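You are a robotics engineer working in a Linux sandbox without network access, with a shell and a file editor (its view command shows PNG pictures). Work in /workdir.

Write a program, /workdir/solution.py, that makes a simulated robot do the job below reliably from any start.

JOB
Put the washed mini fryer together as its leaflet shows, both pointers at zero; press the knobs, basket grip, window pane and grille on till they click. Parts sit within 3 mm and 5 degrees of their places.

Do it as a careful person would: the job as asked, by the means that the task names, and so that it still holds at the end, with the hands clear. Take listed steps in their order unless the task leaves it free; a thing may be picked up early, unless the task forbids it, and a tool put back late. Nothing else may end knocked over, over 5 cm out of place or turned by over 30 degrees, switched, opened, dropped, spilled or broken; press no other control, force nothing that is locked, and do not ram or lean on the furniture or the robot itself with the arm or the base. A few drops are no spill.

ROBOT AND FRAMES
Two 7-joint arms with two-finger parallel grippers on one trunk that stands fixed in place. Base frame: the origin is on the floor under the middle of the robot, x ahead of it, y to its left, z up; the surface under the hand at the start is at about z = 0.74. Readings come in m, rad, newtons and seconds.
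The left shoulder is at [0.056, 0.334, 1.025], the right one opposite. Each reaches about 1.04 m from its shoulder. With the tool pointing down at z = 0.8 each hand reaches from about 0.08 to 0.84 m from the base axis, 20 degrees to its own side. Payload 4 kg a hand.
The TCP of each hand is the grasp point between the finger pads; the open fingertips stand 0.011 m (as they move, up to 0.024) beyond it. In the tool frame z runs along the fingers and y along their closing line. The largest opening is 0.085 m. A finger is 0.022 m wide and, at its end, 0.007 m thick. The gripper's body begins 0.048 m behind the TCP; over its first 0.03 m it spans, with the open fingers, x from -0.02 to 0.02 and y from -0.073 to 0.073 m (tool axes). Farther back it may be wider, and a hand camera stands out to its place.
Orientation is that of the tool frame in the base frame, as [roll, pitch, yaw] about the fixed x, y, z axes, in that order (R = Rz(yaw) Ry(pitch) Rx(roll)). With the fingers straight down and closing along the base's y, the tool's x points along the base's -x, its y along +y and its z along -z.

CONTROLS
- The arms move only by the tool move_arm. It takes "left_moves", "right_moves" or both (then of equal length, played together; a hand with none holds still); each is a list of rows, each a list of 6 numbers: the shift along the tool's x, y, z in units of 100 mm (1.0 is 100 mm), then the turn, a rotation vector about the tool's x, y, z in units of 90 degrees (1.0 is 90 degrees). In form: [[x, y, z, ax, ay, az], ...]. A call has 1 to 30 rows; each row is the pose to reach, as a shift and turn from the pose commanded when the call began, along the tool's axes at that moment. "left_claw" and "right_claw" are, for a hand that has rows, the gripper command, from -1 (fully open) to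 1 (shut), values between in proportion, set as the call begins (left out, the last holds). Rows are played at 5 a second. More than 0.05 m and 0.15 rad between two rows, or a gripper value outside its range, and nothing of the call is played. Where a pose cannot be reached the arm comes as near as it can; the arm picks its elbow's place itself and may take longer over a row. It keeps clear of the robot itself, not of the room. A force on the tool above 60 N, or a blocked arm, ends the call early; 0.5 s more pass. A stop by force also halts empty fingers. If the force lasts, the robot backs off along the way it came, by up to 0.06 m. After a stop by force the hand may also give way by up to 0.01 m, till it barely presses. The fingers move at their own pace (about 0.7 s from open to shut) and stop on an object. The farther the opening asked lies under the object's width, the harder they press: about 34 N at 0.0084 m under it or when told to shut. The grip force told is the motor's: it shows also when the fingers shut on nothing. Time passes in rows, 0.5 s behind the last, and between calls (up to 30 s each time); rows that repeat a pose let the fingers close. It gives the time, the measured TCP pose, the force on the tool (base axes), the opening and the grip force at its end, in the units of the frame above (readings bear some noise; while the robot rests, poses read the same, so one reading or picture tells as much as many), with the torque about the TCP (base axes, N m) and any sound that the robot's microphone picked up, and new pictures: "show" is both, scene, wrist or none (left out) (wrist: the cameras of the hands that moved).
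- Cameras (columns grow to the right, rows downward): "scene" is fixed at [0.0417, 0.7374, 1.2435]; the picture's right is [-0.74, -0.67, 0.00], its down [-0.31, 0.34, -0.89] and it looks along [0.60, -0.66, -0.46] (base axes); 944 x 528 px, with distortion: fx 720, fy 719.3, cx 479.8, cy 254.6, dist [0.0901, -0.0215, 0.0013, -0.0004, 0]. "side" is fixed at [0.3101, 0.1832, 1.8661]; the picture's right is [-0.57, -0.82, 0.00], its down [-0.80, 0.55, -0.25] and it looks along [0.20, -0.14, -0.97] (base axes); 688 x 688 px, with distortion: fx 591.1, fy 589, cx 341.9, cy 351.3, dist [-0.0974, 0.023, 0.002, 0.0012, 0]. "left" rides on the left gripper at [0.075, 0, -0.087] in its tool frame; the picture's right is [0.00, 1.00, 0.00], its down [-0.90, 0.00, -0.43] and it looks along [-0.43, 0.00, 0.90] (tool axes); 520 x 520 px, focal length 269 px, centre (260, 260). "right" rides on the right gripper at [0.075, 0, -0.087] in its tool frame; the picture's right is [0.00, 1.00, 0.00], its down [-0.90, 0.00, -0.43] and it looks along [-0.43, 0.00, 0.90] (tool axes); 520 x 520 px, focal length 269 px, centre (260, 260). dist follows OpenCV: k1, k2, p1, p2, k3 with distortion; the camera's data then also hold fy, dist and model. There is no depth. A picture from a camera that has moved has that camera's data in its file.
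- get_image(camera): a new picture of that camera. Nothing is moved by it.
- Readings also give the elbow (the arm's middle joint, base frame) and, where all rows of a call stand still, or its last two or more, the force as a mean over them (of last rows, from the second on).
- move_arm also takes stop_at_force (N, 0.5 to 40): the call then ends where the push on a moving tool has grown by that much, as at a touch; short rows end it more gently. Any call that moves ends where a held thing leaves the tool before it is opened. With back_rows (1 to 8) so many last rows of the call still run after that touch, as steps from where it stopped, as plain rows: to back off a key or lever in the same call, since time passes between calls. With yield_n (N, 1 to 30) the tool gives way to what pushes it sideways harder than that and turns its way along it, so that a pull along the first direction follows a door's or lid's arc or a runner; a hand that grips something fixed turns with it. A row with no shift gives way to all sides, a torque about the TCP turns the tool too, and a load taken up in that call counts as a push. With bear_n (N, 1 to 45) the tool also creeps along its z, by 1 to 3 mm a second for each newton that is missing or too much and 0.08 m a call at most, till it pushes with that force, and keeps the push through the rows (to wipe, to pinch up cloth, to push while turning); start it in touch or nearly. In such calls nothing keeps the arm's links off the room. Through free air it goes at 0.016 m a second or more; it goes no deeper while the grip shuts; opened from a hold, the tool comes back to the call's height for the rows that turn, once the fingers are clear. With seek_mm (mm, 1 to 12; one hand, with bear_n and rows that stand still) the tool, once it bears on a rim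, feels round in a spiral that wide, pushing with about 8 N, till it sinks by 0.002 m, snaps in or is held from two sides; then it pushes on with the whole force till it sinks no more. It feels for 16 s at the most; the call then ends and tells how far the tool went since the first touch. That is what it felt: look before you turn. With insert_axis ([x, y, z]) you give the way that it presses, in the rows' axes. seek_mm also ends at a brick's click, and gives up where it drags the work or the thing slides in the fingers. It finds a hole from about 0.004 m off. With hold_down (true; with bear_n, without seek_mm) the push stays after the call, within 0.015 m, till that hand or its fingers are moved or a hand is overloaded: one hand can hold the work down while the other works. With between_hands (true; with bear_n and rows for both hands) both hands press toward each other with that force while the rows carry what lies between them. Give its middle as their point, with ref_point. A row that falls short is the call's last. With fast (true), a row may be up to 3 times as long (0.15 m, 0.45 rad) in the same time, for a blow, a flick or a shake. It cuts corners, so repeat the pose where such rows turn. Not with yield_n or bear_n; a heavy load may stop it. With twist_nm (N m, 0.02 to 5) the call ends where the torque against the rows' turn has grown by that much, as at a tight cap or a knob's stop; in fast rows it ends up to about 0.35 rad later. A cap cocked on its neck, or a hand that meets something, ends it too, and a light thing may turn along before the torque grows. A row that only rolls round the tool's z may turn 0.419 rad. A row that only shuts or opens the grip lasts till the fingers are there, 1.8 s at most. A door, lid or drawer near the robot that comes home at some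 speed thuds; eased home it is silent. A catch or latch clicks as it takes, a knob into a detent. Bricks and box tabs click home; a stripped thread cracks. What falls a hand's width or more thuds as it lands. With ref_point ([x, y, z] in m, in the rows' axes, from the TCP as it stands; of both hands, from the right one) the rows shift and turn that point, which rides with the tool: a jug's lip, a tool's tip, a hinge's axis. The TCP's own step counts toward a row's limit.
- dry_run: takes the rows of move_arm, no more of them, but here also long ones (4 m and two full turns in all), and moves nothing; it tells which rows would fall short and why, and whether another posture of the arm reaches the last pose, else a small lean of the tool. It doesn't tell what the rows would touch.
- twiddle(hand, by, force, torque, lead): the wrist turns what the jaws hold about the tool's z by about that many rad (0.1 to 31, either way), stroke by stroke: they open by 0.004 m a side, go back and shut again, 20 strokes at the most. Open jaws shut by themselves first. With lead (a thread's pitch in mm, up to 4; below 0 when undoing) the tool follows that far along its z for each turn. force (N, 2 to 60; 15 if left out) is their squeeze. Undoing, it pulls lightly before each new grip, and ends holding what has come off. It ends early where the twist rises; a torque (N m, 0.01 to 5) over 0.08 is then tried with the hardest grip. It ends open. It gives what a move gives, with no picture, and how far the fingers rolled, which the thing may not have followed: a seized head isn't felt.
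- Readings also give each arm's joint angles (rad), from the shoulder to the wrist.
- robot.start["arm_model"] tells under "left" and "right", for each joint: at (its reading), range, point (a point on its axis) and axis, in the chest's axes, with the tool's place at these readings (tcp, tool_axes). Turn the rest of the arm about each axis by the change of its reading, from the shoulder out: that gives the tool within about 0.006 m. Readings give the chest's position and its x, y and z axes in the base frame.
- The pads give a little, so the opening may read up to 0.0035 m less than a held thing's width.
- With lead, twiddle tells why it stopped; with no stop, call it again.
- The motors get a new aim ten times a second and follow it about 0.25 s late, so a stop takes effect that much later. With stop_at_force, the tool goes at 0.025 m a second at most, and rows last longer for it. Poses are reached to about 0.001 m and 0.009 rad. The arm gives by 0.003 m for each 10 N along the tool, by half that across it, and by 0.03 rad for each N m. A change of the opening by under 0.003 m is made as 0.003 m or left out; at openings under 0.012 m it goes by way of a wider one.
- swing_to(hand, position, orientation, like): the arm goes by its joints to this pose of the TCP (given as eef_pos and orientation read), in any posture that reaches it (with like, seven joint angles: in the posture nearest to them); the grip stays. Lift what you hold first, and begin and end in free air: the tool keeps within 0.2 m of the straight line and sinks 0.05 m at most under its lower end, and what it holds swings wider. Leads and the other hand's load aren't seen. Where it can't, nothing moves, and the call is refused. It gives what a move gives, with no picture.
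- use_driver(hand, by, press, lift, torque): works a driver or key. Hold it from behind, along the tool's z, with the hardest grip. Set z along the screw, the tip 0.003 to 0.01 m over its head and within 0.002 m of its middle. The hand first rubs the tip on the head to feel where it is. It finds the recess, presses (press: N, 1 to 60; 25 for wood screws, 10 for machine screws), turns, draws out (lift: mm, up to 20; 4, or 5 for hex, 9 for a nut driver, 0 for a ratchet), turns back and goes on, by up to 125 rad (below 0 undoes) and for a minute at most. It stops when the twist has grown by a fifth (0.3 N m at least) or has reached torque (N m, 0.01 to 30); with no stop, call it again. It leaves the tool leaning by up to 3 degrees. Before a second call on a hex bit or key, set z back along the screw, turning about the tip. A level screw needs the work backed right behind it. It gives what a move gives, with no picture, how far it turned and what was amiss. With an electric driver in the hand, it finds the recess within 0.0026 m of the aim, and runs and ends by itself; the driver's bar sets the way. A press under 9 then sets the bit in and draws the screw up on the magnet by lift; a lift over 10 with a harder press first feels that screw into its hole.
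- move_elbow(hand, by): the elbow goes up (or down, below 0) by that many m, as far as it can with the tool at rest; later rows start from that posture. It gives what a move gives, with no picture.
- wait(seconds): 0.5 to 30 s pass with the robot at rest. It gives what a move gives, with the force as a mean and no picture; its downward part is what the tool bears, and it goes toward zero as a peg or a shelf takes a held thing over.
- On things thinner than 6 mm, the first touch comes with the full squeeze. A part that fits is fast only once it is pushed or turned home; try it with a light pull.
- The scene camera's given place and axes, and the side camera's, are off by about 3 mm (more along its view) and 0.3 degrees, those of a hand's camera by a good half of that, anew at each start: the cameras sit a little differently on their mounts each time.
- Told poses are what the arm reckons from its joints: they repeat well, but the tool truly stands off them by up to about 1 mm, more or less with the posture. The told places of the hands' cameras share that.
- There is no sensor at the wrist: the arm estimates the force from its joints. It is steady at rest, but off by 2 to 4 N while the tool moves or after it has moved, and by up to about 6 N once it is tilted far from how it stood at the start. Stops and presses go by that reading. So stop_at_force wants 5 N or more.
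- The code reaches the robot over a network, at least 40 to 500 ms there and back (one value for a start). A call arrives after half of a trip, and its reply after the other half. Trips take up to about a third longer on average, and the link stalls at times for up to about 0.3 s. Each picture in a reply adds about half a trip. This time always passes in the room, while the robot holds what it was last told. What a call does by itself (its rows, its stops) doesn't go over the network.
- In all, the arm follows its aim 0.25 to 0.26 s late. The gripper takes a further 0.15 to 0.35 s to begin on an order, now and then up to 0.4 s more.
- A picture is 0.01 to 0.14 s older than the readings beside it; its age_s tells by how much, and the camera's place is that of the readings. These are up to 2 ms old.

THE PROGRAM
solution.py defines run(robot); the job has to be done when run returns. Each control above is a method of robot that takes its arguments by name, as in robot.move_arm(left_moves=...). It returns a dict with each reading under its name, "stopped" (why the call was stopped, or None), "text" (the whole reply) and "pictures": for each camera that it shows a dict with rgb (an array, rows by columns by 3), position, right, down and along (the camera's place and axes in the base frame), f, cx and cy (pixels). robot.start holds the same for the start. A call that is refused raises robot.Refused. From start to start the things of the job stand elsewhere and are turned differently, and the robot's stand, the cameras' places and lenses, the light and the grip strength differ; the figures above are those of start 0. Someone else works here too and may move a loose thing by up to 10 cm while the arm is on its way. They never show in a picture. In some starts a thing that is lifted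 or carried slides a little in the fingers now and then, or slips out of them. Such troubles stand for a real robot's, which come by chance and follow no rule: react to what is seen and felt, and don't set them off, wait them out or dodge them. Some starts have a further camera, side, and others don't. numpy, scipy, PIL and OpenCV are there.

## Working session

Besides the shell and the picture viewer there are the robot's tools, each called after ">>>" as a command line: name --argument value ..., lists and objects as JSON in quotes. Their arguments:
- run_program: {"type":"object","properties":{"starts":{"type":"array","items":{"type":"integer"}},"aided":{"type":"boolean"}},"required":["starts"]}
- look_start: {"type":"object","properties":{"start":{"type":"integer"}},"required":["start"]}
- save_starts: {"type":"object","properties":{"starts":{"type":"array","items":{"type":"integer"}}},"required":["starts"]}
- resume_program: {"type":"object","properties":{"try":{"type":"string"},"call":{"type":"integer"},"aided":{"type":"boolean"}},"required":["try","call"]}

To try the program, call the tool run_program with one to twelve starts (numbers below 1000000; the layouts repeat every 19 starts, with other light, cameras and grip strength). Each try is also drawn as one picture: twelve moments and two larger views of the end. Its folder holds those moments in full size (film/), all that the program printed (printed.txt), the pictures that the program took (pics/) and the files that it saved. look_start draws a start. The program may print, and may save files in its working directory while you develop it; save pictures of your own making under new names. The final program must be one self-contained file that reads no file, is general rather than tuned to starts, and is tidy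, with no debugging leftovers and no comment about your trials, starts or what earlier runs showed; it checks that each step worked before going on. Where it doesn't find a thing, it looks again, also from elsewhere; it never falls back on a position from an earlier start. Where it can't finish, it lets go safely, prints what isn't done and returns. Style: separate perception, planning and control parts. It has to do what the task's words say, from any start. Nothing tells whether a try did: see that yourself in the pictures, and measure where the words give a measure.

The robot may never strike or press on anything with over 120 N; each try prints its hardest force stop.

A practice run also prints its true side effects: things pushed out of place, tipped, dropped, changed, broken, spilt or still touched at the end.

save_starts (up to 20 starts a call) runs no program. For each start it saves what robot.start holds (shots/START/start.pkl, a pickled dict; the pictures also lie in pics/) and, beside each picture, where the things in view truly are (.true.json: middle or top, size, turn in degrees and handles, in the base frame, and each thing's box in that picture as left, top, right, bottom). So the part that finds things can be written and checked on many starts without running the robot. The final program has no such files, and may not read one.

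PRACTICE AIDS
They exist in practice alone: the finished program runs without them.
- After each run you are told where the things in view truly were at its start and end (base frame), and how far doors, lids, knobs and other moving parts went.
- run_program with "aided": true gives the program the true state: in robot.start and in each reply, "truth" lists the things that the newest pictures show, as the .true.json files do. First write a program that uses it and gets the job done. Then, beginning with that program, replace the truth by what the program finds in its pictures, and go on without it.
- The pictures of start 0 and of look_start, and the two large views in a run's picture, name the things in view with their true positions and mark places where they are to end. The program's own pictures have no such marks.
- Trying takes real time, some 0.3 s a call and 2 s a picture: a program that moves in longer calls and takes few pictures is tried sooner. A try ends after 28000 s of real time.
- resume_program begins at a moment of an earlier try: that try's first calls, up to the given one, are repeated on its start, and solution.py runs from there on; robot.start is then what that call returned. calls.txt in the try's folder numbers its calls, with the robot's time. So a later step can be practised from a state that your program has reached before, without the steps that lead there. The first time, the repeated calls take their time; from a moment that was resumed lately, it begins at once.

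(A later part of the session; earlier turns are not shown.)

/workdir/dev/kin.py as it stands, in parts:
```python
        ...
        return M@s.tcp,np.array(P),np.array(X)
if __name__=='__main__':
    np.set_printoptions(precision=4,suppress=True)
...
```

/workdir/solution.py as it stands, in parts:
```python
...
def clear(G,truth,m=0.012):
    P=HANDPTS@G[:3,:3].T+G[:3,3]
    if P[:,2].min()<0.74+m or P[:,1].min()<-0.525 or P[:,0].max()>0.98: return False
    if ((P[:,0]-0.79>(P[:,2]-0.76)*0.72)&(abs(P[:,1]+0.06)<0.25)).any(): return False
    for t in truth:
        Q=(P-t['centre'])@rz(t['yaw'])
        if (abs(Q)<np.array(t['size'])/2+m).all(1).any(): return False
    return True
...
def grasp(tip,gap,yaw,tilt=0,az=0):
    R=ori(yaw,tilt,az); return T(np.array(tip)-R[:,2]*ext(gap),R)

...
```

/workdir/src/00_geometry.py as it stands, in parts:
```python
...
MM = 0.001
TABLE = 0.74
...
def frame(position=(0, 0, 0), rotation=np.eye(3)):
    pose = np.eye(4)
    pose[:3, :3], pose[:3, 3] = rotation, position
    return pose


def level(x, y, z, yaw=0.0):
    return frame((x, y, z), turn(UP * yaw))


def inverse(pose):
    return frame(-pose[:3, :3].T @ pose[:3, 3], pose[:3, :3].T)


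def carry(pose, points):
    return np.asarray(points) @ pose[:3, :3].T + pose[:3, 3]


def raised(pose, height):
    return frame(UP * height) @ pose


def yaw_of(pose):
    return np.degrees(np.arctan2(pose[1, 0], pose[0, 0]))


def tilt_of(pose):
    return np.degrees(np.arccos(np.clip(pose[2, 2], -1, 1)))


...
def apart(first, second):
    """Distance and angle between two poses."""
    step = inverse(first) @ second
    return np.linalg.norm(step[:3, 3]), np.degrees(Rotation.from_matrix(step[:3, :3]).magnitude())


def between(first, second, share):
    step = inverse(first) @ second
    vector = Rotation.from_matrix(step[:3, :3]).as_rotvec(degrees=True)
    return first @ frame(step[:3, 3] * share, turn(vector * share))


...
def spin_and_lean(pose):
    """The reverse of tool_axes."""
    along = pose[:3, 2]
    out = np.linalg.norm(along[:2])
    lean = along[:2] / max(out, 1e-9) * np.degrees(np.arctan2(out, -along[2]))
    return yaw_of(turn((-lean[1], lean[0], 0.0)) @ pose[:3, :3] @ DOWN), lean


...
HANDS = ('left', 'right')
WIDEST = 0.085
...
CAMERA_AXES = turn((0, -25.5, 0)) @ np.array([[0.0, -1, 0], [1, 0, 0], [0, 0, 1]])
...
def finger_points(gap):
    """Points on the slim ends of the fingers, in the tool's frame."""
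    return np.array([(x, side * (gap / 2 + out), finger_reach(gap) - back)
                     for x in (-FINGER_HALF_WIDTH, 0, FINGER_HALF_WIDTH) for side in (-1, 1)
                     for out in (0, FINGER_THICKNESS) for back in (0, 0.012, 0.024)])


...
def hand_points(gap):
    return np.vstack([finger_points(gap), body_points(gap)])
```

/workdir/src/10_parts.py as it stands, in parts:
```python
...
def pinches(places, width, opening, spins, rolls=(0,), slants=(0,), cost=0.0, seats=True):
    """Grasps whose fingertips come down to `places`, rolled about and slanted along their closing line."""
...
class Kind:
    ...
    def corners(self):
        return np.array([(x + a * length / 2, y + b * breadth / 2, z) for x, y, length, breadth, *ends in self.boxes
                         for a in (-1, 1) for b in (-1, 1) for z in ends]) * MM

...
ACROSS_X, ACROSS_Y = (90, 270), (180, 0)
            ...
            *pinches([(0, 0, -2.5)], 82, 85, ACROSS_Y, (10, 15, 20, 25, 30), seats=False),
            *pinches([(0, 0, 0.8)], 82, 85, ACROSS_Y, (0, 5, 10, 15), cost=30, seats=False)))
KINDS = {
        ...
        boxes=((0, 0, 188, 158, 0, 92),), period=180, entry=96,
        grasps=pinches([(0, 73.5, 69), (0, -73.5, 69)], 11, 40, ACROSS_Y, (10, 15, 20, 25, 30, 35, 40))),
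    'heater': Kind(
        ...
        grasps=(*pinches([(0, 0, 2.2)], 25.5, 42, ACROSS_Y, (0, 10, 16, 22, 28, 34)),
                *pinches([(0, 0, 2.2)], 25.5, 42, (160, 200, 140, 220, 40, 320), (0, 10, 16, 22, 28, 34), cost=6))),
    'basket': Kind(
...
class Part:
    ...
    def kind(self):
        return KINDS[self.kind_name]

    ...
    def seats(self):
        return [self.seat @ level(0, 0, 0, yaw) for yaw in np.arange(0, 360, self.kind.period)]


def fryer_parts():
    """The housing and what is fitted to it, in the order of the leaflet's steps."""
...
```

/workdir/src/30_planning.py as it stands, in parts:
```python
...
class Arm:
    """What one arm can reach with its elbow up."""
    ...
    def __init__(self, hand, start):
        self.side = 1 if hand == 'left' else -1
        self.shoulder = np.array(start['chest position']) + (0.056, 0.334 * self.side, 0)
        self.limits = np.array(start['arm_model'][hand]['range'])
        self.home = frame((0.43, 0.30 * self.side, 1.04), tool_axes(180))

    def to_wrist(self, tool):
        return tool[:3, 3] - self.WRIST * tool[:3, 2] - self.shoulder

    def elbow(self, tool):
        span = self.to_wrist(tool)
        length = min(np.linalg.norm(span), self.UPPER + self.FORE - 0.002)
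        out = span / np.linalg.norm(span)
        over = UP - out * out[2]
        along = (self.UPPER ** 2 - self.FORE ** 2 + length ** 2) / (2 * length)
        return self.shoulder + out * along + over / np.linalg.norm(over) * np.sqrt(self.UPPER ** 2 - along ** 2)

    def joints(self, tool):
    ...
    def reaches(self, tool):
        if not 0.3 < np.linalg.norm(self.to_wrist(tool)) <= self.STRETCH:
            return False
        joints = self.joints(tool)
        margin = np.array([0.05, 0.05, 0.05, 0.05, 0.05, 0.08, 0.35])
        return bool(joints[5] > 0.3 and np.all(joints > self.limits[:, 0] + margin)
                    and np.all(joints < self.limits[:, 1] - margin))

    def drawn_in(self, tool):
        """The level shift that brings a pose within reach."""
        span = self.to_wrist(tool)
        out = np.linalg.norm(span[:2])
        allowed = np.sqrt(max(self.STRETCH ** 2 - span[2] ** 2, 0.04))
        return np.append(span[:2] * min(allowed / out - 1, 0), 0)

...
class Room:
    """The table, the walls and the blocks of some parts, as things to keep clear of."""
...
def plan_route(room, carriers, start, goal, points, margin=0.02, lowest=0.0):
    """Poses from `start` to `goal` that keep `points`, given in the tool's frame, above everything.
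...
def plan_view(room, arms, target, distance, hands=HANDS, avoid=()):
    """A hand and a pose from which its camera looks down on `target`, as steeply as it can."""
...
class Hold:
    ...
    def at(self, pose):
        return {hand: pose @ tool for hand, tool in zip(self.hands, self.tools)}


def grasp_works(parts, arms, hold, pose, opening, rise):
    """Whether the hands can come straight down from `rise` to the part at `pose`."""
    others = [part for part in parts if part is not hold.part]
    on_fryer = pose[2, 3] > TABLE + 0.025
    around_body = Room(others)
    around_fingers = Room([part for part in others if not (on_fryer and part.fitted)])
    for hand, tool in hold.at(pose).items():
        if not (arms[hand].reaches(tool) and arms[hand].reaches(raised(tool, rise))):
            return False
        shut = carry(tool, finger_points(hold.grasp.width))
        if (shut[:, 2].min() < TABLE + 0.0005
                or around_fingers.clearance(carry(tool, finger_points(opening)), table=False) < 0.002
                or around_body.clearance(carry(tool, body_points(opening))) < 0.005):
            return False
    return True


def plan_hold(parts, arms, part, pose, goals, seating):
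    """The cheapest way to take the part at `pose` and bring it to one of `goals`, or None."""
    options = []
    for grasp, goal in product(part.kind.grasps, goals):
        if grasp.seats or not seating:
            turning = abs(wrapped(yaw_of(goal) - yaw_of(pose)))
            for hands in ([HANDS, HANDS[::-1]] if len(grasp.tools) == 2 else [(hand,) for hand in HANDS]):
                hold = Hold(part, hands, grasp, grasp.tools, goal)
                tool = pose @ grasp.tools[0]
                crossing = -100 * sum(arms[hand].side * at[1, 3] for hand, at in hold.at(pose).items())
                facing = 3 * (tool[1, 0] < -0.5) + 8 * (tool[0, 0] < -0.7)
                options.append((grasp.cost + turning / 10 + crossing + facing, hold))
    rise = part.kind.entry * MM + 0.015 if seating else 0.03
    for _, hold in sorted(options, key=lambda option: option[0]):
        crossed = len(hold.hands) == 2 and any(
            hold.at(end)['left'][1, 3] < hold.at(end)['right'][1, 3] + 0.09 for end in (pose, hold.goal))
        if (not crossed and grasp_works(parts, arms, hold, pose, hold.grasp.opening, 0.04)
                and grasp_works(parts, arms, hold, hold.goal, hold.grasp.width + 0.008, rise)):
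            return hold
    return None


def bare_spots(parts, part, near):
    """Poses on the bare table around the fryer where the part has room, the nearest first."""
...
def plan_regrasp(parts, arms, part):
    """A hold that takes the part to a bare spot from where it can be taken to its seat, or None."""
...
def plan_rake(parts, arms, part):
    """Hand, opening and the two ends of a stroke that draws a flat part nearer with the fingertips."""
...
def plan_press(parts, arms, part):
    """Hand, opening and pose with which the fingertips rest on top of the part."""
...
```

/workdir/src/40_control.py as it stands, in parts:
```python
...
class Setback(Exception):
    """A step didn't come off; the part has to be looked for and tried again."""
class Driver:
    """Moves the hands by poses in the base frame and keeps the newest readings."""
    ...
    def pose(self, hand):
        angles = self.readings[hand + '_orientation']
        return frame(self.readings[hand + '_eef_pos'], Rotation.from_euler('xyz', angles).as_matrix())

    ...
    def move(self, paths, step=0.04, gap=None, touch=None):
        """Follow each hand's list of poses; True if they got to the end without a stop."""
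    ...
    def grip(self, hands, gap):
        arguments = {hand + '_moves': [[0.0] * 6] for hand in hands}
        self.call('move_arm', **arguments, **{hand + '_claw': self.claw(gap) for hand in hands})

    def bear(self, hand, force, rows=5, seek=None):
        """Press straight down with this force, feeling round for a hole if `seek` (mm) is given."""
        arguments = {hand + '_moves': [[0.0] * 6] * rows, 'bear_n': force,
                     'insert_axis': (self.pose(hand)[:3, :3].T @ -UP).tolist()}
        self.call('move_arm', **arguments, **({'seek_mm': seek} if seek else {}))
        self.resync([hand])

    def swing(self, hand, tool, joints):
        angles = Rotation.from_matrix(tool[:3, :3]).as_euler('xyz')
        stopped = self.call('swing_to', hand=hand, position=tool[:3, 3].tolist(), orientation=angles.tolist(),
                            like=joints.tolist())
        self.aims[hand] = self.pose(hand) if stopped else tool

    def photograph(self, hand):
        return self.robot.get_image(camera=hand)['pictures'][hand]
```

```bash
cd /workdir; df -h . | tail -1; du -sh runs/010_start0 runs/004_start0; ls runs/010_start0 runs/010_start0/pics | head -20; cat runs/010_start0/pics/*left.json | head -c 600
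cd src; cat > 50_job.py <<'E'

# ======================================================================================
# The job
# ======================================================================================

TRIES = 8
CLICK_FORCE = 30.0
CRUISE = 0.97           # an empty hand crosses the table at least this high
SURVEY = ((0.52, 0.25), (0.76, 0.26), (0.66, -0.05), (0.78, -0.33), (0.54, -0.32))


class Assembly:
    def __init__(self, robot):
        self.driver = Driver(robot)
        self.arms = {hand: Arm(hand, robot.start) for hand in HANDS}
        self.mounts = {}
        self.parts = fryer_parts()
        self.things = self.parts + [Part('leaflet', 'leaflet')]
        self.hold = None

    # ---- getting about ----

    def travel(self, hand, goal, gap=WIDEST, alone=True):
        if alone:
            self.park(HANDS[hand == 'left'])
        start = self.driver.aims[hand]
        far = np.linalg.norm((goal - start)[:2, 3]) > 0.15
        points = hand_points(max(gap, self.driver.gap(hand)))
        route = plan_route(Room(self.things), [(self.arms[hand], np.eye(4))], start, goal, points,
                           lowest=CRUISE if far else 0.0)
        if not self.driver.move({hand: route}, gap=gap):
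            raise Setback(f'the {hand} arm was stopped on its way')

    def park(self, hand):
        arm = self.arms[hand]
        if apart(self.driver.aims[hand], arm.home)[0] > 0.02:
            self.travel(hand, arm.home, alone=False)
        if np.linalg.norm(self.driver.readings[hand + '_elbow'] - arm.elbow(arm.home)) > 0.09:
            self.driver.swing(hand, arm.home, arm.joints(arm.home))

    def rise(self, hands, height):
        paths = {}
        for hand in hands:
            top = raised(self.driver.aims[hand], height)
            paths[hand] = [frame(self.arms[hand].drawn_in(top)) @ top]
        self.driver.move(paths)

    def lower(self, goals):
        """Go down slowly; how far above the goal a touch has ended it."""
        for _ in range(3):
            before = min(self.driver.pose(hand)[2, 3] for hand in goals)
            if self.driver.move({hand: [goal] for hand, goal in goals.items()}, step=0.004, touch=7):
                return 0.0
            if before - min(self.driver.pose(hand)[2, 3] for hand in goals) < 0.001:
                break
            if max(self.driver.pose(hand)[2, 3] - goal[2, 3] for hand, goal in goals.items()) < 0.005:
                break
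        return max(self.driver.pose(hand)[2, 3] - goal[2, 3] for hand, goal in goals.items())

    # ---- looking ----

    def look(self, hand):
        picture = Picture(self.driver.photograph(hand), self.mounts[hand], self.driver.gap(hand))
        self.driver.aims[hand] = picture.tool
        return picture

    def look_at(self, target, distance, avoid=()):
        view = plan_view(Room(self.things), self.arms, np.array(target), distance, avoid=avoid)
        if view is None:
            return None
        self.travel(*view)
        return self.look(view[0])

    def prepare(self):
        for hand, arm in self.arms.items():
            self.driver.swing(hand, arm.home, arm.joints(arm.home))
        for hand in HANDS:
            self.mounts[hand] = calibrate_mount(self.driver.photograph(hand))

    def survey(self, wanted, distance=0.38):
        """Look over the whole table for the wanted things; those that weren't found are returned."""
        pictures = [self.look_at((x, y, TABLE), distance) for x, y in SURVEY]
        missing = []
        for part in wanted:
            sighting = find_anywhere(part, [p for p in pictures if p], self.things)
            if sighting:
                part.pose = sighting.pose
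            else:
                missing.append(part)
        return missing

    def locate(self, part):
        """Measure the part's pose from close by, looking farther afield if it isn't where it was."""
        for distance in (0.38, 0.30, None):
            if part.pose is not None:
                views = []
                for zoom in (1.0, 1.3):
                    size = np.ptp(part.kind.corners, axis=0)
                    middle = carry(part.pose, (*part.kind.corners.mean(axis=0)[:2], 0.8 * size[2]))
                    picture = self.look_at(middle, zoom * max(0.19, 1.2 * size[:2].max()), avoid=views)
                    sighting = picture and find_near(part, picture, part.pose, self.things)
                    if sighting:
                        part.pose = sighting.pose
                        self.recheck_host(part, [picture]) if part.pose[2, 3] > TABLE + 0.025 else None
                        return
                    views += [picture.tool] if picture else []
            if distance:
                self.survey([part], distance)
        raise Setback(f'the {part.name} was not found')

    def recheck_host(self, part, pictures):
        sighting = follow(part.host, pictures, part.host.pose, self.things)
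        if sighting:
            part.host.pose = sighting.pose
        return sighting

    # ---- handling ----

    def take(self, hold):
        part = hold.part
        tips = carry(hold.tools[0], finger_points(hold.grasp.opening))[:, 2].min()
        hover = part.kind.height - tips + 0.03
        for hand, tool in hold.at(raised(part.pose, hover)).items():
            self.travel(hand, tool, hold.grasp.opening, alone=len(hold.hands) == 1)
        sighting = follow(part, [self.look(hand) for hand in hold.hands], part.pose, self.things)
        if not sighting:
            raise Setback(f'the {part.name} has moved')
        part.pose = sighting.pose
        self.driver.move({hand: [tool] for hand, tool in hold.at(raised(part.pose, hover - 0.02)).items()})
        if self.lower(hold.at(part.pose)) > 0.002:
            raise Setback(f'the fingers met something above the {part.name}')
        self.driver.grip(hold.hands, 0)
        self.hold = hold
        self.check_grip()
        [self.look(hand) for hand in hold.hands]

    def check_grip(self):
        hold = self.hold
        hand = hold.hands[0]
        if any(abs(self.driver.gap(hand) - hold.grasp.width) > 0.004 for hand in hold.hands):
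            raise Setback(f'the {hold.part.name} is not in the fingers')
        hold.part.pose = self.driver.pose(hand) @ inverse(hold.tools[0])

    def convey(self, pose):
        """Carry the held part to this pose."""
        hold = self.hold
        self.rise(hold.hands, 0.025)
        self.check_grip()
        into_tool = inverse(hold.tools[0])
        carriers = [(self.arms[hand], into_tool @ tool) for hand, tool in zip(hold.hands, hold.tools)]
        points = np.vstack([carry(into_tool, hold.part.kind.underside)]
                           + [carry(offset, hand_points(hold.grasp.width)) for _, offset in carriers])
        room = Room([thing for thing in self.things if thing is not hold.part])
        route = plan_route(room, carriers, self.driver.aims[hold.hands[0]], pose @ hold.tools[0], points)
        arrived = self.driver.move({hand: [tool @ offset for tool in route]
                                    for hand, (_, offset) in zip(hold.hands, carriers)}, step=0.03)
        self.check_grip()
        if not arrived:
            raise Setback(f'the {hold.part.name} was stopped on its way')

    def release(self):
        hold, self.hold = self.hold, None
        spare = max(0.006, 0.4 * (hold.grasp.opening - hold.grasp.width))
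        self.driver.grip(hold.hands, hold.grasp.width + spare)
        self.rise(hold.hands, 0.055)

    def set_down(self, pose):
        self.convey(raised(pose, 0.03))
        self.lower(self.hold.at(raised(pose, -0.002)))
        self.check_grip()
        part = self.hold.part
        self.release()
        part.pose = pose

    def nearest_seat(self, part):
        return min(part.seats(), key=lambda seat: apart(seat, part.pose)[1])

    def height_over(self, seat):
        self.check_grip()
        return self.hold.part.pose[2, 3] - seat[2, 3]

    def insert(self):
        hold = self.hold
        part, hand = hold.part, hold.hands[0]
        entry, slack = part.kind.entry * MM, part.kind.slack * MM
        self.convey(raised(hold.goal, entry + 0.012))
        for _ in range(3):
            pictures = [self.look(hand) for hand in hold.hands]
            self.check_grip()
            self.recheck_host(part, pictures)
            seat = self.nearest_seat(part)
            self.driver.move({hand: [tool] for hand, tool in hold.at(raised(seat, entry + 0.004)).items()})
            self.lower(hold.at(raised(seat, -0.003)))
            if len(hold.hands) == 1 and self.height_over(seat) > slack:
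                self.driver.bear(hand, 8)
                if self.height_over(seat) > slack:
                    self.driver.bear(hand, 8, seek=3)
            if self.height_over(seat) <= slack:
                break
            self.driver.move({hand: [tool] for hand, tool in hold.at(raised(seat, entry + 0.016)).items()})
        else:
            raise Setback(f'the {part.name} does not go in')
        if part.kind.press:
            self.push_home(part, hand)
        self.release()
        part.pose = seat

    def push_home(self, part, hand):
        snaps = self.driver.snaps
        for force in (0.75 * CLICK_FORCE, CLICK_FORCE):
            if self.driver.snaps == snaps:
                self.driver.bear(hand, force)
        part.clicked = self.driver.snaps > snaps
        self.driver.bear(hand, 5)

    def press(self, part):
        """Press a part that lies on its seat with the fingertips."""
        plan = plan_press(self.things, self.arms, part)
        if plan is None:
            raise Setback(f'the {part.name} cannot be pressed')
        hand, gap, tool = plan
        self.travel(hand, raised(tool, 0.02), gap)
        self.lower({hand: raised(tool, -0.003)})
        self.push_home(part, hand)
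        self.rise([hand], 0.04)

    def rake(self, part):
        plan = plan_rake(self.things, self.arms, part)
        if plan is None:
            raise Setback(f'the {part.name} is out of reach')
        hand, gap, start, end = plan
        self.travel(hand, raised(start, 0.03), gap)
        if self.lower({hand: start}) < 0.003:
            self.driver.move({hand: [end, between(end, start, 0.1)]}, step=0.012)
            part.pose = frame(0.85 * (end - start)[:3, 3]) @ part.pose
        self.rise([hand], 0.04)

    def bring(self, part):
        """Take the part to its seat or, if no grasp allows that, to a better place."""
        hold = plan_hold(self.things, self.arms, part, part.pose, part.seats(), seating=True)
        if hold:
            self.take(hold)
            self.insert()
        elif hold := plan_regrasp(self.things, self.arms, part):
            self.take(hold)
            self.set_down(hold.goal)
        else:
            self.rake(part)

    def recover(self):
        """Put down what is still held and lift the hands clear."""
        if self.hold:
            hold = self.hold
            try:
                self.check_grip()
                spot = bare_spots(self.things, hold.part, hold.part.pose)[0]
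                self.set_down(spot @ level(0, 0, 0, yaw_of(hold.part.pose)))
            except (Setback, IndexError):
                if self.hold:
                    self.release()
                hold.part.pose = level(*hold.part.pose[:2, 3], TABLE, yaw_of(hold.part.pose))
        for hand in HANDS:
            if self.driver.pose(hand)[2, 3] < CRUISE:
                self.rise([hand], 0.04)

    def is_seated(self, part):
        distance, angle = apart(self.nearest_seat(part), part.pose)
        return distance < 0.003 and angle < 4

    def fit(self, part):
        for _ in range(TRIES):
            try:
                self.locate(part)
                if not self.is_seated(part):
                    self.bring(part)
                elif part.kind.press and not part.clicked:
                    self.press(part)
                else:
                    part.fitted = True
                    return True
            except Setback as setback:
                print(f'{setback}; trying again')
                self.recover()
        return False

    def run(self):
        self.prepare()
        self.survey(self.things)
        self.locate(self.parts[0])
        for part in self.parts[1:]:
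            if not self.fit(part):
                break
        for hand in HANDS:
            self.park(hand)
        left = [part.name for part in self.parts if not part.fitted]
        print('Not done: ' + ', '.join(left) if left else 'The fryer is put together.')


def run(robot):
    Assembly(robot).run()
E
cat > 20_stub.py <<'E'

TRUE_NAMES={'housing':'mini fryer housing','pan':'enamel oil pan','heater':'heating unit','knob':'pointer knob','basket':'small mesh basket','grip':'basket grip','cover':'mini fryer cover','pane':'window pane','pale pad':'grease filter pad','dark pad':'charcoal filter pad','grille':'vent grille','leaflet':'mini fryer leaflet'}
NOMINAL=frame((0.075,0,-0.0872),CAMERA_AXES)
@dataclass
class Sighting:
    pose: np.ndarray
class Picture:
    def __init__(s,raw,mount,gap):
        s.raw=raw; s.tool=frame(raw['position'],np.column_stack([raw['right'],raw['down'],raw['along']]))@inverse(NOMINAL)
def calibrate_mount(raw): return NOMINAL
def truths(part,pictures):
    out=[]
    for p in pictures:
        for t in p.raw['truth']:
            if t['name']==TRUE_NAMES[part.kind_name] and t['tilt']<8:
                z=t['centre'][2]-t['size'][2]/2
                if abs(z-TABLE)<0.0012: z=TABLE
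                P=level(*t['centre'][:2],z,t['yaw']+90)
                out.append(P@frame((-0.0095,0,0)) if part.kind_name=='housing' else P)
    return out
def find_anywhere(part,pictures,things):
    for P in truths(part,pictures):
        if not any(o is not part and o.kind_name==part.kind_name and o.pose is not None and apart(o.pose,P)[0]<0.015 for o in things): return Sighting(P)
    if part.kind_name=='leaflet': return Sighting(level(0.895,-0.055,TABLE))
def find_near(part,picture,guess,things,r=0.12):
    L=[P for P in truths(part,picture if isinstance(picture,list) else [picture]) if apart(P,guess)[0]<r and not any(o is not part and o.kind_name==part.kind_name and o.pose is not None and apart(o.pose,P)[0]<0.015 for o in things)]
    return Sighting(min(L,key=lambda P:apart(P,guess)[0])) if L else None
def follow(part,pictures,guess,things): return find_near(part,list(pictures),guess,things,0.012)
E
cat > 90_dev.py <<'E'

# ---------------- development overlay ----------------
import pickle, sys, traceback, time
LOG=open('log.txt','w'); SHOTS=[]; CTX=[]
def say(*a): print(*a,file=LOG,flush=True)
def P3(M): return '(%.4f %.4f %.4f y%.1f t%.1f)'%(*M[:3,3],yaw_of(M),tilt_of(M))
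def stack(): 
    f=sys._getframe(2); n=[]
    while f:
        if f.f_code.co_name not in('call','move','<listcomp>','<module>','run','wrap','photograph','look','_call','_photo') and 'solution' in f.f_code.co_filename: n.append(f.f_code.co_name)
        f=f.f_back
    return '<'.join(n[:3])
_c=Driver.call
def _call(s,control,**kw):
    st=_c(s,control,**kw); L=s.readings; s.n=getattr(s,'n',0)+1
    hs=[h for h in HANDS if h+'_moves' in kw or kw.get('hand')==h]
    say(s.n,'%.0f'%L['time_s'],stack(),{k:v for k,v in kw.items() if k in('stop_at_force','bear_n','seek_mm')} or '',*['%s %s n%d F%s g%.1f/%.0f'%(h[0],np.round(L[h+'_eef_pos'],4).tolist(),len(kw.get(h+'_moves',[])),L[h+'_contact_force'],L[h+'_finger_gap']*1e3,L[h+'_grip_force']) for h in hs],'STOP '+st[:110].replace('the force on the tool changed by as much as was asked','touch') if st else '','HEARD '+str(L['heard']) if L.get('heard') else '')
    return st
Driver.call=_call
def _photo(s,hand):
    r=s.robot.get_image(camera=hand); s.n=getattr(s,'n',0)+1; raw=dict(r['pictures'][hand]); raw['truth']=r.get('truth') or []; raw['n']=s.n
    A=ASM[0]; cur=CTX[-1] if CTX else None
    told=frame(raw['position'],np.column_stack([raw['right'],raw['down'],raw['along']]))@inverse(frame((0.075,0,-0.0872),CAMERA_AXES))
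    SHOTS.append(dict({k:v for k,v in raw.items() if k!='rgb'},hand=hand,gap=s.gap(hand),why=stack(),part=cur,tool=s.pose(hand),aim=s.aims[hand],poses={p.name:(None if p.pose is None else p.pose.copy(),p.fitted) for p in A.things},hold=A.hold and (A.hold.part.name,A.hold.hands,A.hold.tools)))
    t=[(x['centre'],x['yaw']+90,x['tilt']) for x in raw['truth'] if cur and x['name']==TRUE_NAMES[next(p for p in A.things if p.name==cur).kind_name]]
    say(s.n,'PIC',hand[0],stack(),'told-aim',np.round((told-s.aims[hand])[:3,3]*1e3,1),'true',*t, 'held '+P3(told@inverse(A.hold.tools[A.hold.hands.index(hand)])) if A.hold and hand in A.hold.hands else '')
    return raw
Driver.photograph=_photo
_fit=Assembly.fit
def wrap(s,part):
    CTX.append(part.name); say('=====',part.name,'cpu %.0f'%time.process_time()); return _fit(s,part)
Assembly.fit=wrap
_take=Assembly.take
def take(s,hold):
    sp,le=spin_and_lean(hold.part.pose@hold.tools[0]); say('  TAKE',hold.hands,'spin %.0f'%sp,'lean',np.round(le),'w',hold.grasp.width,P3(hold.part.pose),'->',P3(hold.goal)); return _take(s,hold)
Assembly.take=take
_init=Setback.__init__
def init(s,msg): say('  SETBACK',msg); _init(s,msg)
Setback.__init__=init
ASM=[]
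def run(robot):
    A=Assembly(robot); ASM.append(A)
    try: A.run()
    except Exception: say(traceback.format_exc()); print(traceback.format_exc()[-600:])
    finally: pickle.dump(SHOTS,open('shots.pkl','wb')); say('END cpu %.0f'%time.process_time())
E
cat > ../dev/mk.sh <<'E'
#!/bin/bash
cd /workdir/src
case $1 in
 stub) cat 00_geometry.py 10_parts.py 20_stub.py 30_planning.py 40_control.py 50_job.py 90_dev.py > ../solution.py;;
 dev) cat 00_geometry.py 10_parts.py 20_perception.py 30_planning.py 40_control.py 50_job.py 90_dev.py > ../solution.py;;
 final) cat 00_geometry.py 10_parts.py 20_perception.py 30_planning.py 40_control.py 50_job.py > ../solution.py;;
 lib) cat 00_geometry.py 10_parts.py ${2:-20_perception.py} 30_planning.py 40_control.py 50_job.py > ../dev/lib.py;;
esac
E
chmod +x ../dev/mk.sh; ../dev/mk.sh lib 20_stub.py; cd ../dev; cat > p1.py <<'E'
from lib import *
import json,glob,pickle,time
def layout(s):
    st=pickle.load(open(f'/workdir/shots/{s}/start.pkl','rb')); th=[t for f in glob.glob(f'/workdir/shots/{s}/pics/*.true.json') for t in json.load(open(f))['things']]
    parts=fryer_parts(); things=parts+[Part('leaflet','leaflet')]
    class Pc: raw={'truth':th}
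    for p in things:
        r=find_anywhere(p,[Pc],things); p.pose=r.pose if r else None
    return st,parts,things
if __name__=='__main__':
  for s in range(19):
    st,parts,things=layout(s); arms={h:Arm(h,st) for h in HANDS}; out=[]; t0=time.time()
    for p in parts[1:]:
        if p.pose is None: out.append(p.kind_name+':?'); p.pose=p.seat; p.fitted=True; continue
        h=plan_hold(things,arms,p,p.pose,p.seats(),True); tag=''
        if not h: h=plan_regrasp(things,arms,p); tag='*'
        if h:
            sp,le=spin_and_lean(p.pose@h.tools[0]); out.append('%s%s:%s%d/%d'%(tag,p.kind_name.replace(' pad',''),''.join(x[0] for x in h.hands),sp%360,np.linalg.norm(le)))
        else:
            r=plan_rake(things,arms,p); out.append('RAKE '+p.kind_name+(':%s %d %s g%.2f'%(r[0][0],spin_and_lean(r[2])[0],np.round(spin_and_lean(r[2])[1]),r[1]) if r else ' NONE'))
        p.pose=p.seat; p.fitted=True
        if p.kind.press and not plan_press(things,arms,p): out.append('NOPRESS')
    print(s,*out,'%.1fs'%(time.time()-t0))
E
python3 p1.py
```

```text
/dev/vda        252G  1.8G   80G   3% /
34M	runs/010_start0
71M	runs/004_start0
runs/010_start0:
calls.txt
film
film.png
pics
printed.txt
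shots.pkl
solution.py

runs/010_start0/pics:
256_left.json
256_left.png
261_left.json
261_left.png
263_left.json
263_left.png
265_left.json
265_left.png
268_left.json
268_left.png
{"position": [0.8008, 0.4179, 0.9759], "right": [0.9092, -0.2867, 0.302], "down": [-0.3961, -0.8193, 0.4145], "along": [0.1286, -0.4965, -0.8585], "f": 268.8, "cx": 260.0, "cy": 260.0, "age_s": 0.047}{"position": [0.801, 0.4181, 0.8645], "right": [0.9037, -0.2876, 0.3172], "down": [-0.4037, -0.8194, 0.407], "along": [0.1428, -0.4959, -0.8566], "f": 268.8, "cx": 260.0, "cy": 260.0, "age_s": 0.037}{"position": [0.8006, 0.418, 0.8758], "right": [0.9091, -0.2863, 0.3027], "down": [-0.3958, -0.8201, 0.4133], "along": [0.13, -0.4955, -0.8588], "f": 268.8, "cx": 260.0, "cy": 260.0, "age_s": 0.049}{"p0 RAKE pan:l -175 [10.  1.] g0.04 heater:r276/27 knob:l174/22 knob:l173/16 basket:l292/0 grip:l268/0 cover:r276/0 pane:r289/0 *pale:l252/3 *dark:l162/10 RAKE grille:r -161 [28. 10.] g0.04 2.4s
1 RAKE pan:l 179 [30.  9.] g0.04 heater:r267/28 knob:l174/22 knob:l179/15 basket:l246/0 grip:l268/0 cover:r260/0 pane:r274/0 pale:l272/5 dark:l272/5 grille:r282/7 0.5s
2 RAKE pan:l -177 [10.  1.] g0.04 heater:r274/28 knob:l150/22 knob:l161/15 basket:l273/0 grip:l247/0 cover:r258/0 pane:r254/0 *pale:l183/15 *dark:l183/15 grille:r243/6 0.5s
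3 RAKE pan:l 171 [10. -2.] g0.04 heater:r270/28 knob:l171/22 knob:l126/15 basket:l282/0 grip:l289/0 cover:r276/0 pane:r265/0 pale:l273/5 dark:l273/5 RAKE grille:r -177 [15.  1.] g0.04 1.0s
4 pan:lr176/15 heater:r265/27 knob:l183/22 knob:l124/15 basket:l263/0 grip:l283/0 cover:r272/0 pane:r271/0 *pale:l159/15 RAKE dark pad:l 159 [23. -9.] g0.04 grille:r280/0 2.3s
5 pan:lr358/40 heater:r273/28 knob:l153/22 knob:l201/15 basket:l264/0 grip:l262/0 cover:r274/0 pane:r263/0 pale:l267/3 dark:l267/6 grille:r243/7 0.2s
6 RAKE pan:l 178 [16. 19.] g0.04 heater:r269/28 knob:l117/22 knob:l177/15 basket:l288/0 grip:l281/0 cover:r270/0 pane:r268/0 *pale:l151/9 RAKE dark pad:l 162 [24. -7.] g0.04 grille:r273/0 2.9s
7 pan:lr180/9 heater:r265/27 knob:l203/21 knob:l164/15 basket:l283/0 grip:l263/0 cover:r265/0 pane:r299/0 pale:l261/5 dark:l261/6 RAKE grille:r 174 [20. -2.] g0.04 0.9s
8 pan:lr173/10 heater:r270/28 knob:l209/22 knob:l194/15 basket:l258/0 grip:l267/0 cover:r275/0 pane:r238/0 pale:l268/5 dark:l268/5 RAKE grille:r -160 [28. 10.] g0.04 0.8s
9 pan:lr173/10 heater:r270/28 knob:l172/22 *knob:l251/10 basket:l276/0 grip:l292/0 cover:r279/0 pane:r240/0 *pale:l190/9 dark:l281/6 grille:r264/0 0.5s
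10 pan:lr353/40 heater:r271/28 knob:l154/22 knob:l156/16 basket:l281/0 grip:l276/0 cover:r271/0 pane:r254/0 pale:l273/5 dark:l273/5 RAKE grille:r 151 [ 17. -10.] g0.04 0.9s
11 RAKE pan:l -170 [10.  2.] g0.04 heater:r274/28 knob:l154/22 RAKE knob:l -172 [ 12. -19.] g0.01 basket:l276/0 grip:l268/0 cover:r271/0 pane:r280/0 pale:l269/5 dark:l269/5 grille:r286/6 5.1s
12 pan:lr185/9 heater:r263/28 knob:l203/21 knob:l151/15 basket:l290/0 grip:l282/0 cover:r263/0 pane:r266/0 *pale:l252/3 *dark:l162/10 grille:r268/0 0.4s
13 pan:lr174/9 heater:r264/27 knob:l187/22 knob:l185/15 basket:l267/0 grip:l268/0 cover:r271/0 pane:r271/0 pale:l266/5 dark:l266/6 RAKE grille:r 166 [19. -5.] g0.04 0.8s
14 pan:lr180/9 heater:r264/27 knob:l192/22 knob:l155/15 basket:l271/0 grip:l256/0 cover:r276/0 pane:r266/0 pale:l263/5 dark:l263/6 RAKE grille:r 169 [15. -3.] g0.04 0.8s
15 pan:lr176/15 heater:r269/28 knob:l205/22 knob:l181/15 basket:l276/0 grip:l288/0 cover:r271/0 pane:r260/0 *pale:l178/9 *dark:l178/9 grille:r256/4 0.5s
16 pan:lr179/20 heater:r271/28 knob:l180/22 knob:l144/22 basket:l283/0 grip:l274/0 cover:r282/0 pane:r268/0 pale:l272/5 dark:l272/5 RAKE grille:r -158 [33. 13.] g0.04 0.8s
17 RAKE pan:l 175 [10. -1.] g0.04 heater:r273/28 knob:l177/22 knob:l136/16 basket:l277/0 grip:l270/0 cover:r266/0 pane:r271/0 pale:l274/3 dark:l274/5 RAKE grille:r -176 [29. 12.] g0.04 1.0s
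18 pan:lr172/9 heater:r265/27 knob:l167/22 knob:l161/15 basket:l272/0 grip:l245/0 cover:r277/0 pane:r263/0 *pale:l181/15 *dark:l181/10 grille:r263/0 0.4s
```

```bash
cd /workdir/src; python3 - <<'E'
import re
s=open('10_parts.py').read()
s=s.replace("""        grasps=pinches([(0, 73.5, 69), (0, -73.5, 69)], 11, 40, ACROSS_Y, (10, 15, 20, 25, 30, 35, 40))),""",
"""        grasps=(*pinches([(0, 73.5, 71), (0, -73.5, 71)], 11, 30, (180,), (10, 15, 20, 25, 30, 35, 40)),
                *pinches([(0, 73.5, 77), (0, -73.5, 77)], 11, 26, (180,), (10, 15, 20, 25, 30), cost=12))),""")
s=s.replace("""(160, 200, 140, 220, 40, 320), (0, 10, 16, 22, 28, 34), cost=6))),""","""(160, 200, 140, 220, 125, 235, 55, 305), (0, 10, 16, 22, 28, 34), cost=6),
                *pinches([(0, 0, 4.5)], 25.5, 38, (125, 150, 180, 210, 235), (0, 12), (8,), seats=False))),""")
s=s.replace("ACROSS_Y, (0, 5, 10, 15), cost=30, seats=False)","ACROSS_Y, (0, 5, 10, 15, 20, 25), cost=30, seats=False)")
open('10_parts.py','w').write(s)
s=open('30_planning.py').read()
s=s.replace("""def grasp_works(parts, arms, hold, pose, opening, rise):
    \"\"\"Whether the hands can come straight down from `rise` to the part at `pose`.\"\"\"""","""def grasp_works(parts, arms, hold, pose, opening, rise, floor=TABLE + 0.0005):
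    \"\"\"Whether the hands can come straight down from `rise` to the part at `pose`.\"\"\"""")
s=s.replace("shut[:, 2].min() < TABLE + 0.0005","shut[:, 2].min() < floor")
s=s.replace("hold.grasp.width + 0.008, rise))","hold.grasp.width + 0.008, rise, TABLE - 0.004))")
s=s.replace("if not 0.3 < np.linalg.norm(self.to_wrist(tool)) <= self.STRETCH:","if not 0.3 < np.linalg.norm(self.to_wrist(tool)) <= self.STRETCH or tool[1, 3] * self.side < -0.2:")
s=s.replace("frame((0.43, 0.30 * self.side, 1.04)","frame((0.43, 0.35 * self.side, 1.04)")
open('30_planning.py','w').write(s)
E
../dev/mk.sh lib 20_stub.py; cd ../dev; python3 p1.py; python3 - <<'E'
from p1 import *
for s in range(19):
    st,parts,things=layout(s); print(s,*[np.round([*p.pose[:2,3],yaw_of(p.pose)],3).tolist() for p in (parts[1],parts[3],parts[4])])
E
```

```text
0 pan:lr185/9 heater:r276/27 knob:l174/22 knob:l173/16 basket:l292/0 grip:l268/0 cover:r276/0 pane:r289/0 *pale:l252/3 *dark:l162/10 RAKE grille:r -161 [28. 10.] g0.04 1.6s
1 pan:lr179/10 heater:r267/28 knob:l174/22 knob:l179/15 basket:l246/0 grip:l268/0 cover:r260/0 pane:r274/0 pale:l272/5 dark:l272/5 grille:r282/7 0.3s
2 pan:lr183/10 heater:r274/28 knob:l150/22 knob:l161/15 basket:l273/0 grip:l247/0 cover:r258/0 pane:r254/0 *pale:l183/15 *dark:l183/15 grille:r243/6 0.5s
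3 pan:lr171/10 heater:r270/28 knob:l171/22 knob:l292/15 basket:l282/0 grip:l289/0 cover:r276/0 pane:r265/0 pale:l273/5 dark:l273/5 RAKE grille:r -177 [15.  1.] g0.04 1.3s
4 pan:lr176/9 heater:r265/27 knob:l183/22 knob:l289/15 basket:l263/0 grip:l283/0 cover:r272/0 pane:r271/0 *pale:l159/15 *dark:l339/25 grille:r280/0 1.0s
5 pan:lr178/9 heater:r273/28 knob:l153/22 knob:l201/15 basket:l264/0 grip:l262/0 cover:r274/0 pane:r263/0 pale:l267/3 dark:l267/6 grille:r243/7 0.2s
6 pan:lr178/9 heater:r269/28 knob:l283/22 knob:l177/15 basket:l288/0 grip:l281/0 cover:r270/0 pane:r268/0 *pale:l151/9 *dark:l151/19 grille:r273/0 0.4s
7 pan:lr180/9 heater:r265/27 knob:l203/21 knob:l164/15 basket:l283/0 grip:l263/0 cover:r265/0 pane:r299/0 pale:l261/5 dark:l261/6 RAKE grille:r 174 [20. -2.] g0.04 0.9s
8 pan:lr173/10 heater:r270/28 knob:l209/22 knob:l194/15 basket:l258/0 grip:l267/0 cover:r275/0 pane:r238/0 pale:l268/5 dark:l268/5 RAKE grille:r -160 [28. 10.] g0.04 0.9s
9 pan:lr173/10 heater:r270/28 knob:l172/22 knob:l156/15 basket:l276/0 grip:l292/0 cover:r279/0 pane:r240/0 *pale:l190/9 dark:l281/6 grille:r264/0 0.3s
10 pan:lr173/10 heater:r271/28 knob:l154/22 knob:l156/16 basket:l281/0 grip:l276/0 cover:r271/0 pane:r254/0 pale:l273/5 dark:l273/5 RAKE grille:r 151 [ 17. -10.] g0.04 1.0s
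11 pan:lr190/9 heater:r274/28 knob:l154/22 knob:l317/22 basket:l276/0 grip:l268/0 cover:r271/0 pane:r280/0 pale:l269/5 dark:l269/5 grille:r286/6 0.2s
12 pan:lr185/9 heater:r263/28 knob:l203/21 knob:l316/15 basket:l290/0 grip:l282/0 cover:r263/0 pane:r266/0 *pale:l252/3 *dark:l162/10 grille:r268/0 0.5s
13 pan:lr174/9 heater:r264/27 knob:l187/22 knob:l185/15 basket:l267/0 grip:l268/0 cover:r271/0 pane:r271/0 pale:l266/5 dark:l266/6 RAKE grille:r 166 [19. -5.] g0.04 0.9s
14 pan:lr180/9 heater:r264/27 knob:l192/22 knob:l300/15 basket:l271/0 grip:l256/0 cover:r276/0 pane:r266/0 pale:l263/5 dark:l263/6 RAKE grille:r 169 [15. -3.] g0.04 1.1s
15 pan:lr176/9 heater:r269/28 knob:l205/22 knob:l181/15 basket:l276/0 grip:l288/0 cover:r271/0 pane:r260/0 *pale:l178/9 *dark:l178/9 grille:r256/4 0.4s
16 pan:lr179/10 heater:r271/28 knob:l180/22 knob:l309/16 basket:l283/0 grip:l274/0 cover:r282/0 pane:r268/0 pale:l272/5 dark:l272/5 RAKE grille:r -158 [33. 13.] g0.04 0.8s
17 pan:lr175/14 heater:r273/28 knob:l177/22 knob:l281/15 basket:l277/0 grip:l270/0 cover:r266/0 pane:r271/0 pale:l274/3 dark:l274/5 RAKE grille:r -176 [29. 12.] g0.04 0.8s
18 pan:lr172/9 heater:r265/27 knob:l167/22 knob:l161/15 basket:l272/0 grip:l245/0 cover:r277/0 pane:r263/0 *pale:l181/15 *dark:l181/10 grille:r263/0 0.3s
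0 [0.553, 0.147, 5.0] [0.701, 0.217, -6.0] [0.699, 0.125, -7.0]
1 [0.599, 0.148, -1.0] [0.728, 0.146, -6.0] [0.748, 0.088, -1.0]
2 [0.563, 0.154, 3.0] [0.749, 0.169, -30.0] [0.743, 0.092, -19.0]
3 [0.596, 0.147, -9.0] [0.74, 0.154, -9.0] [0.742, 0.073, -13.0]
4 [0.522, 0.149, -4.0] [0.653, 0.156, 4.0] [0.722, 0.082, -16.0]
5 [0.547, 0.152, -2.0] [0.685, 0.147, -27.0] [0.726, 0.092, 21.0]
6 [0.564, 0.15, -2.0] [0.712, 0.072, -22.0] [0.69, 0.176, -3.0]
7 [0.504, 0.152, 0.0] [0.697, 0.195, 23.0] [0.646, 0.184, -16.0]
8 [0.502, 0.145, -7.0] [0.702, 0.158, 30.0] [0.726, 0.104, 15.0]
9 [0.499, 0.157, -7.0] [0.723, 0.168, -8.0] [0.682, 0.094, 31.0]
10 [0.552, 0.149, -7.0] [0.697, 0.096, -26.0] [0.768, 0.074, -4.0]
11 [0.564, 0.15, 10.0] [0.711, 0.215, -26.0] [0.72, 0.073, 12.0]
12 [0.452, 0.145, 5.0] [0.704, 0.164, 23.0] [0.712, 0.087, 11.0]
13 [0.6, 0.154, -6.0] [0.755, 0.164, 7.0] [0.738, 0.097, 5.0]
14 [0.51, 0.162, 0.0] [0.7, 0.2, 12.0] [0.691, 0.097, -5.0]
15 [0.522, 0.15, -4.0] [0.693, 0.208, 25.0] [0.719, 0.126, 2.0]
16 [0.582, 0.154, -1.0] [0.758, 0.14, 0.0] [0.733, 0.077, 4.0]
17 [0.554, 0.147, -5.0] [0.754, 0.142, -3.0] [0.725, 0.075, -24.0]
18 [0.584, 0.153, -8.0] [0.724, 0.2, -13.0] [0.729, 0.122, -19.0]
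```

```bash
cd /workdir; dev/mk.sh stub; python3 -c "import ast;ast.parse(open('solution.py').read())"
```

```text
(no output)
```

>>> run_program --starts '[4]' --aided true

```text
start 4: the program ran to its end; ended at 211 s after 134 calls; force stops 0; side effects: none; picture: runs/011_start4/film.png
truly, at the start (base frame, m): enamel oil pan middle [0.522, 0.149, 0.786], turned -94.0 degrees; heating unit middle [0.532, -0.227, 0.809], turned -95.0 degrees; small mesh basket middle [0.553, 0.345, 0.786], turned -97.0 degrees; mini fryer cover middle [0.537, -0.411, 0.767], turned -88.0 degrees; grease filter pad middle [0.833, 0.245, 0.756], turned -111.0 degrees; charcoal filter pad middle [0.875, 0.352, 0.756], turned -111.0 degrees; pointer knob middle [0.653, 0.156, 0.748], turned -86.0 degrees; pointer knob middle [0.722, 0.082, 0.748], turned -106.0 degrees; basket grip middle [0.691, 0.26, 0.749], turned -167.0 degrees; window pane middle [0.711, -0.405, 0.746], turned -89.0 degrees; vent grille middle [0.736, -0.277, 0.746], turned -80.0 degrees; mini fryer housing middle [0.603, -0.05, 0.803], turned -90.0 degrees; golden spring roll middle [0.546, 0.495, 0.755], turned -3.0 degrees; small nugget middle [0.641, 0.503, 0.754], turned 4.0 degrees; golden spring roll middle [0.543, 0.543, 0.755], turned 2.0 degrees; small nugget middle [0.709, 0.503, 0.754], turned -3.0 degrees
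truly, at the end (base frame, m): enamel oil pan middle [0.594, -0.048, 0.817], turned -90.0 degrees; heating unit middle [0.636, -0.049, 0.848], turned -90.0 degrees; small mesh basket middle [0.553, 0.345, 0.786], turned -97.0 degrees; mini fryer cover middle [0.537, -0.411, 0.767], turned -88.0 degrees; grease filter pad middle [0.833, 0.245, 0.756], turned -111.0 degrees; charcoal filter pad middle [0.875, 0.352, 0.756], turned -111.0 degrees; pointer knob middle [0.719, -0.077, 0.917], turned -89.0 degrees; pointer knob middle [0.722, 0.082, 0.748], turned -106.0 degrees; basket grip middle [0.691, 0.26, 0.749], turned -167.0 degrees; window pane middle [0.711, -0.405, 0.746], turned -89.0 degrees; vent grille middle [0.736, -0.277, 0.746], turned -80.0 degrees; golden spring roll middle [0.546, 0.495, 0.755], turned -3.0 degrees; golden spring roll middle [0.543, 0.543, 0.755], turned 2.0 degrees; small nugget middle [0.641, 0.503, 0.754], turned 4.0 degrees; golden spring roll middle [0.546, 0.591, 0.755], turned -2.0 degrees; draining tray middle [0.61, 0.567, 0.746], turned -90.0 degrees
Not done: temperature knob, timer knob, basket, basket grip, cover, window pane, grease filter pad, charcoal filter pad, grille
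```

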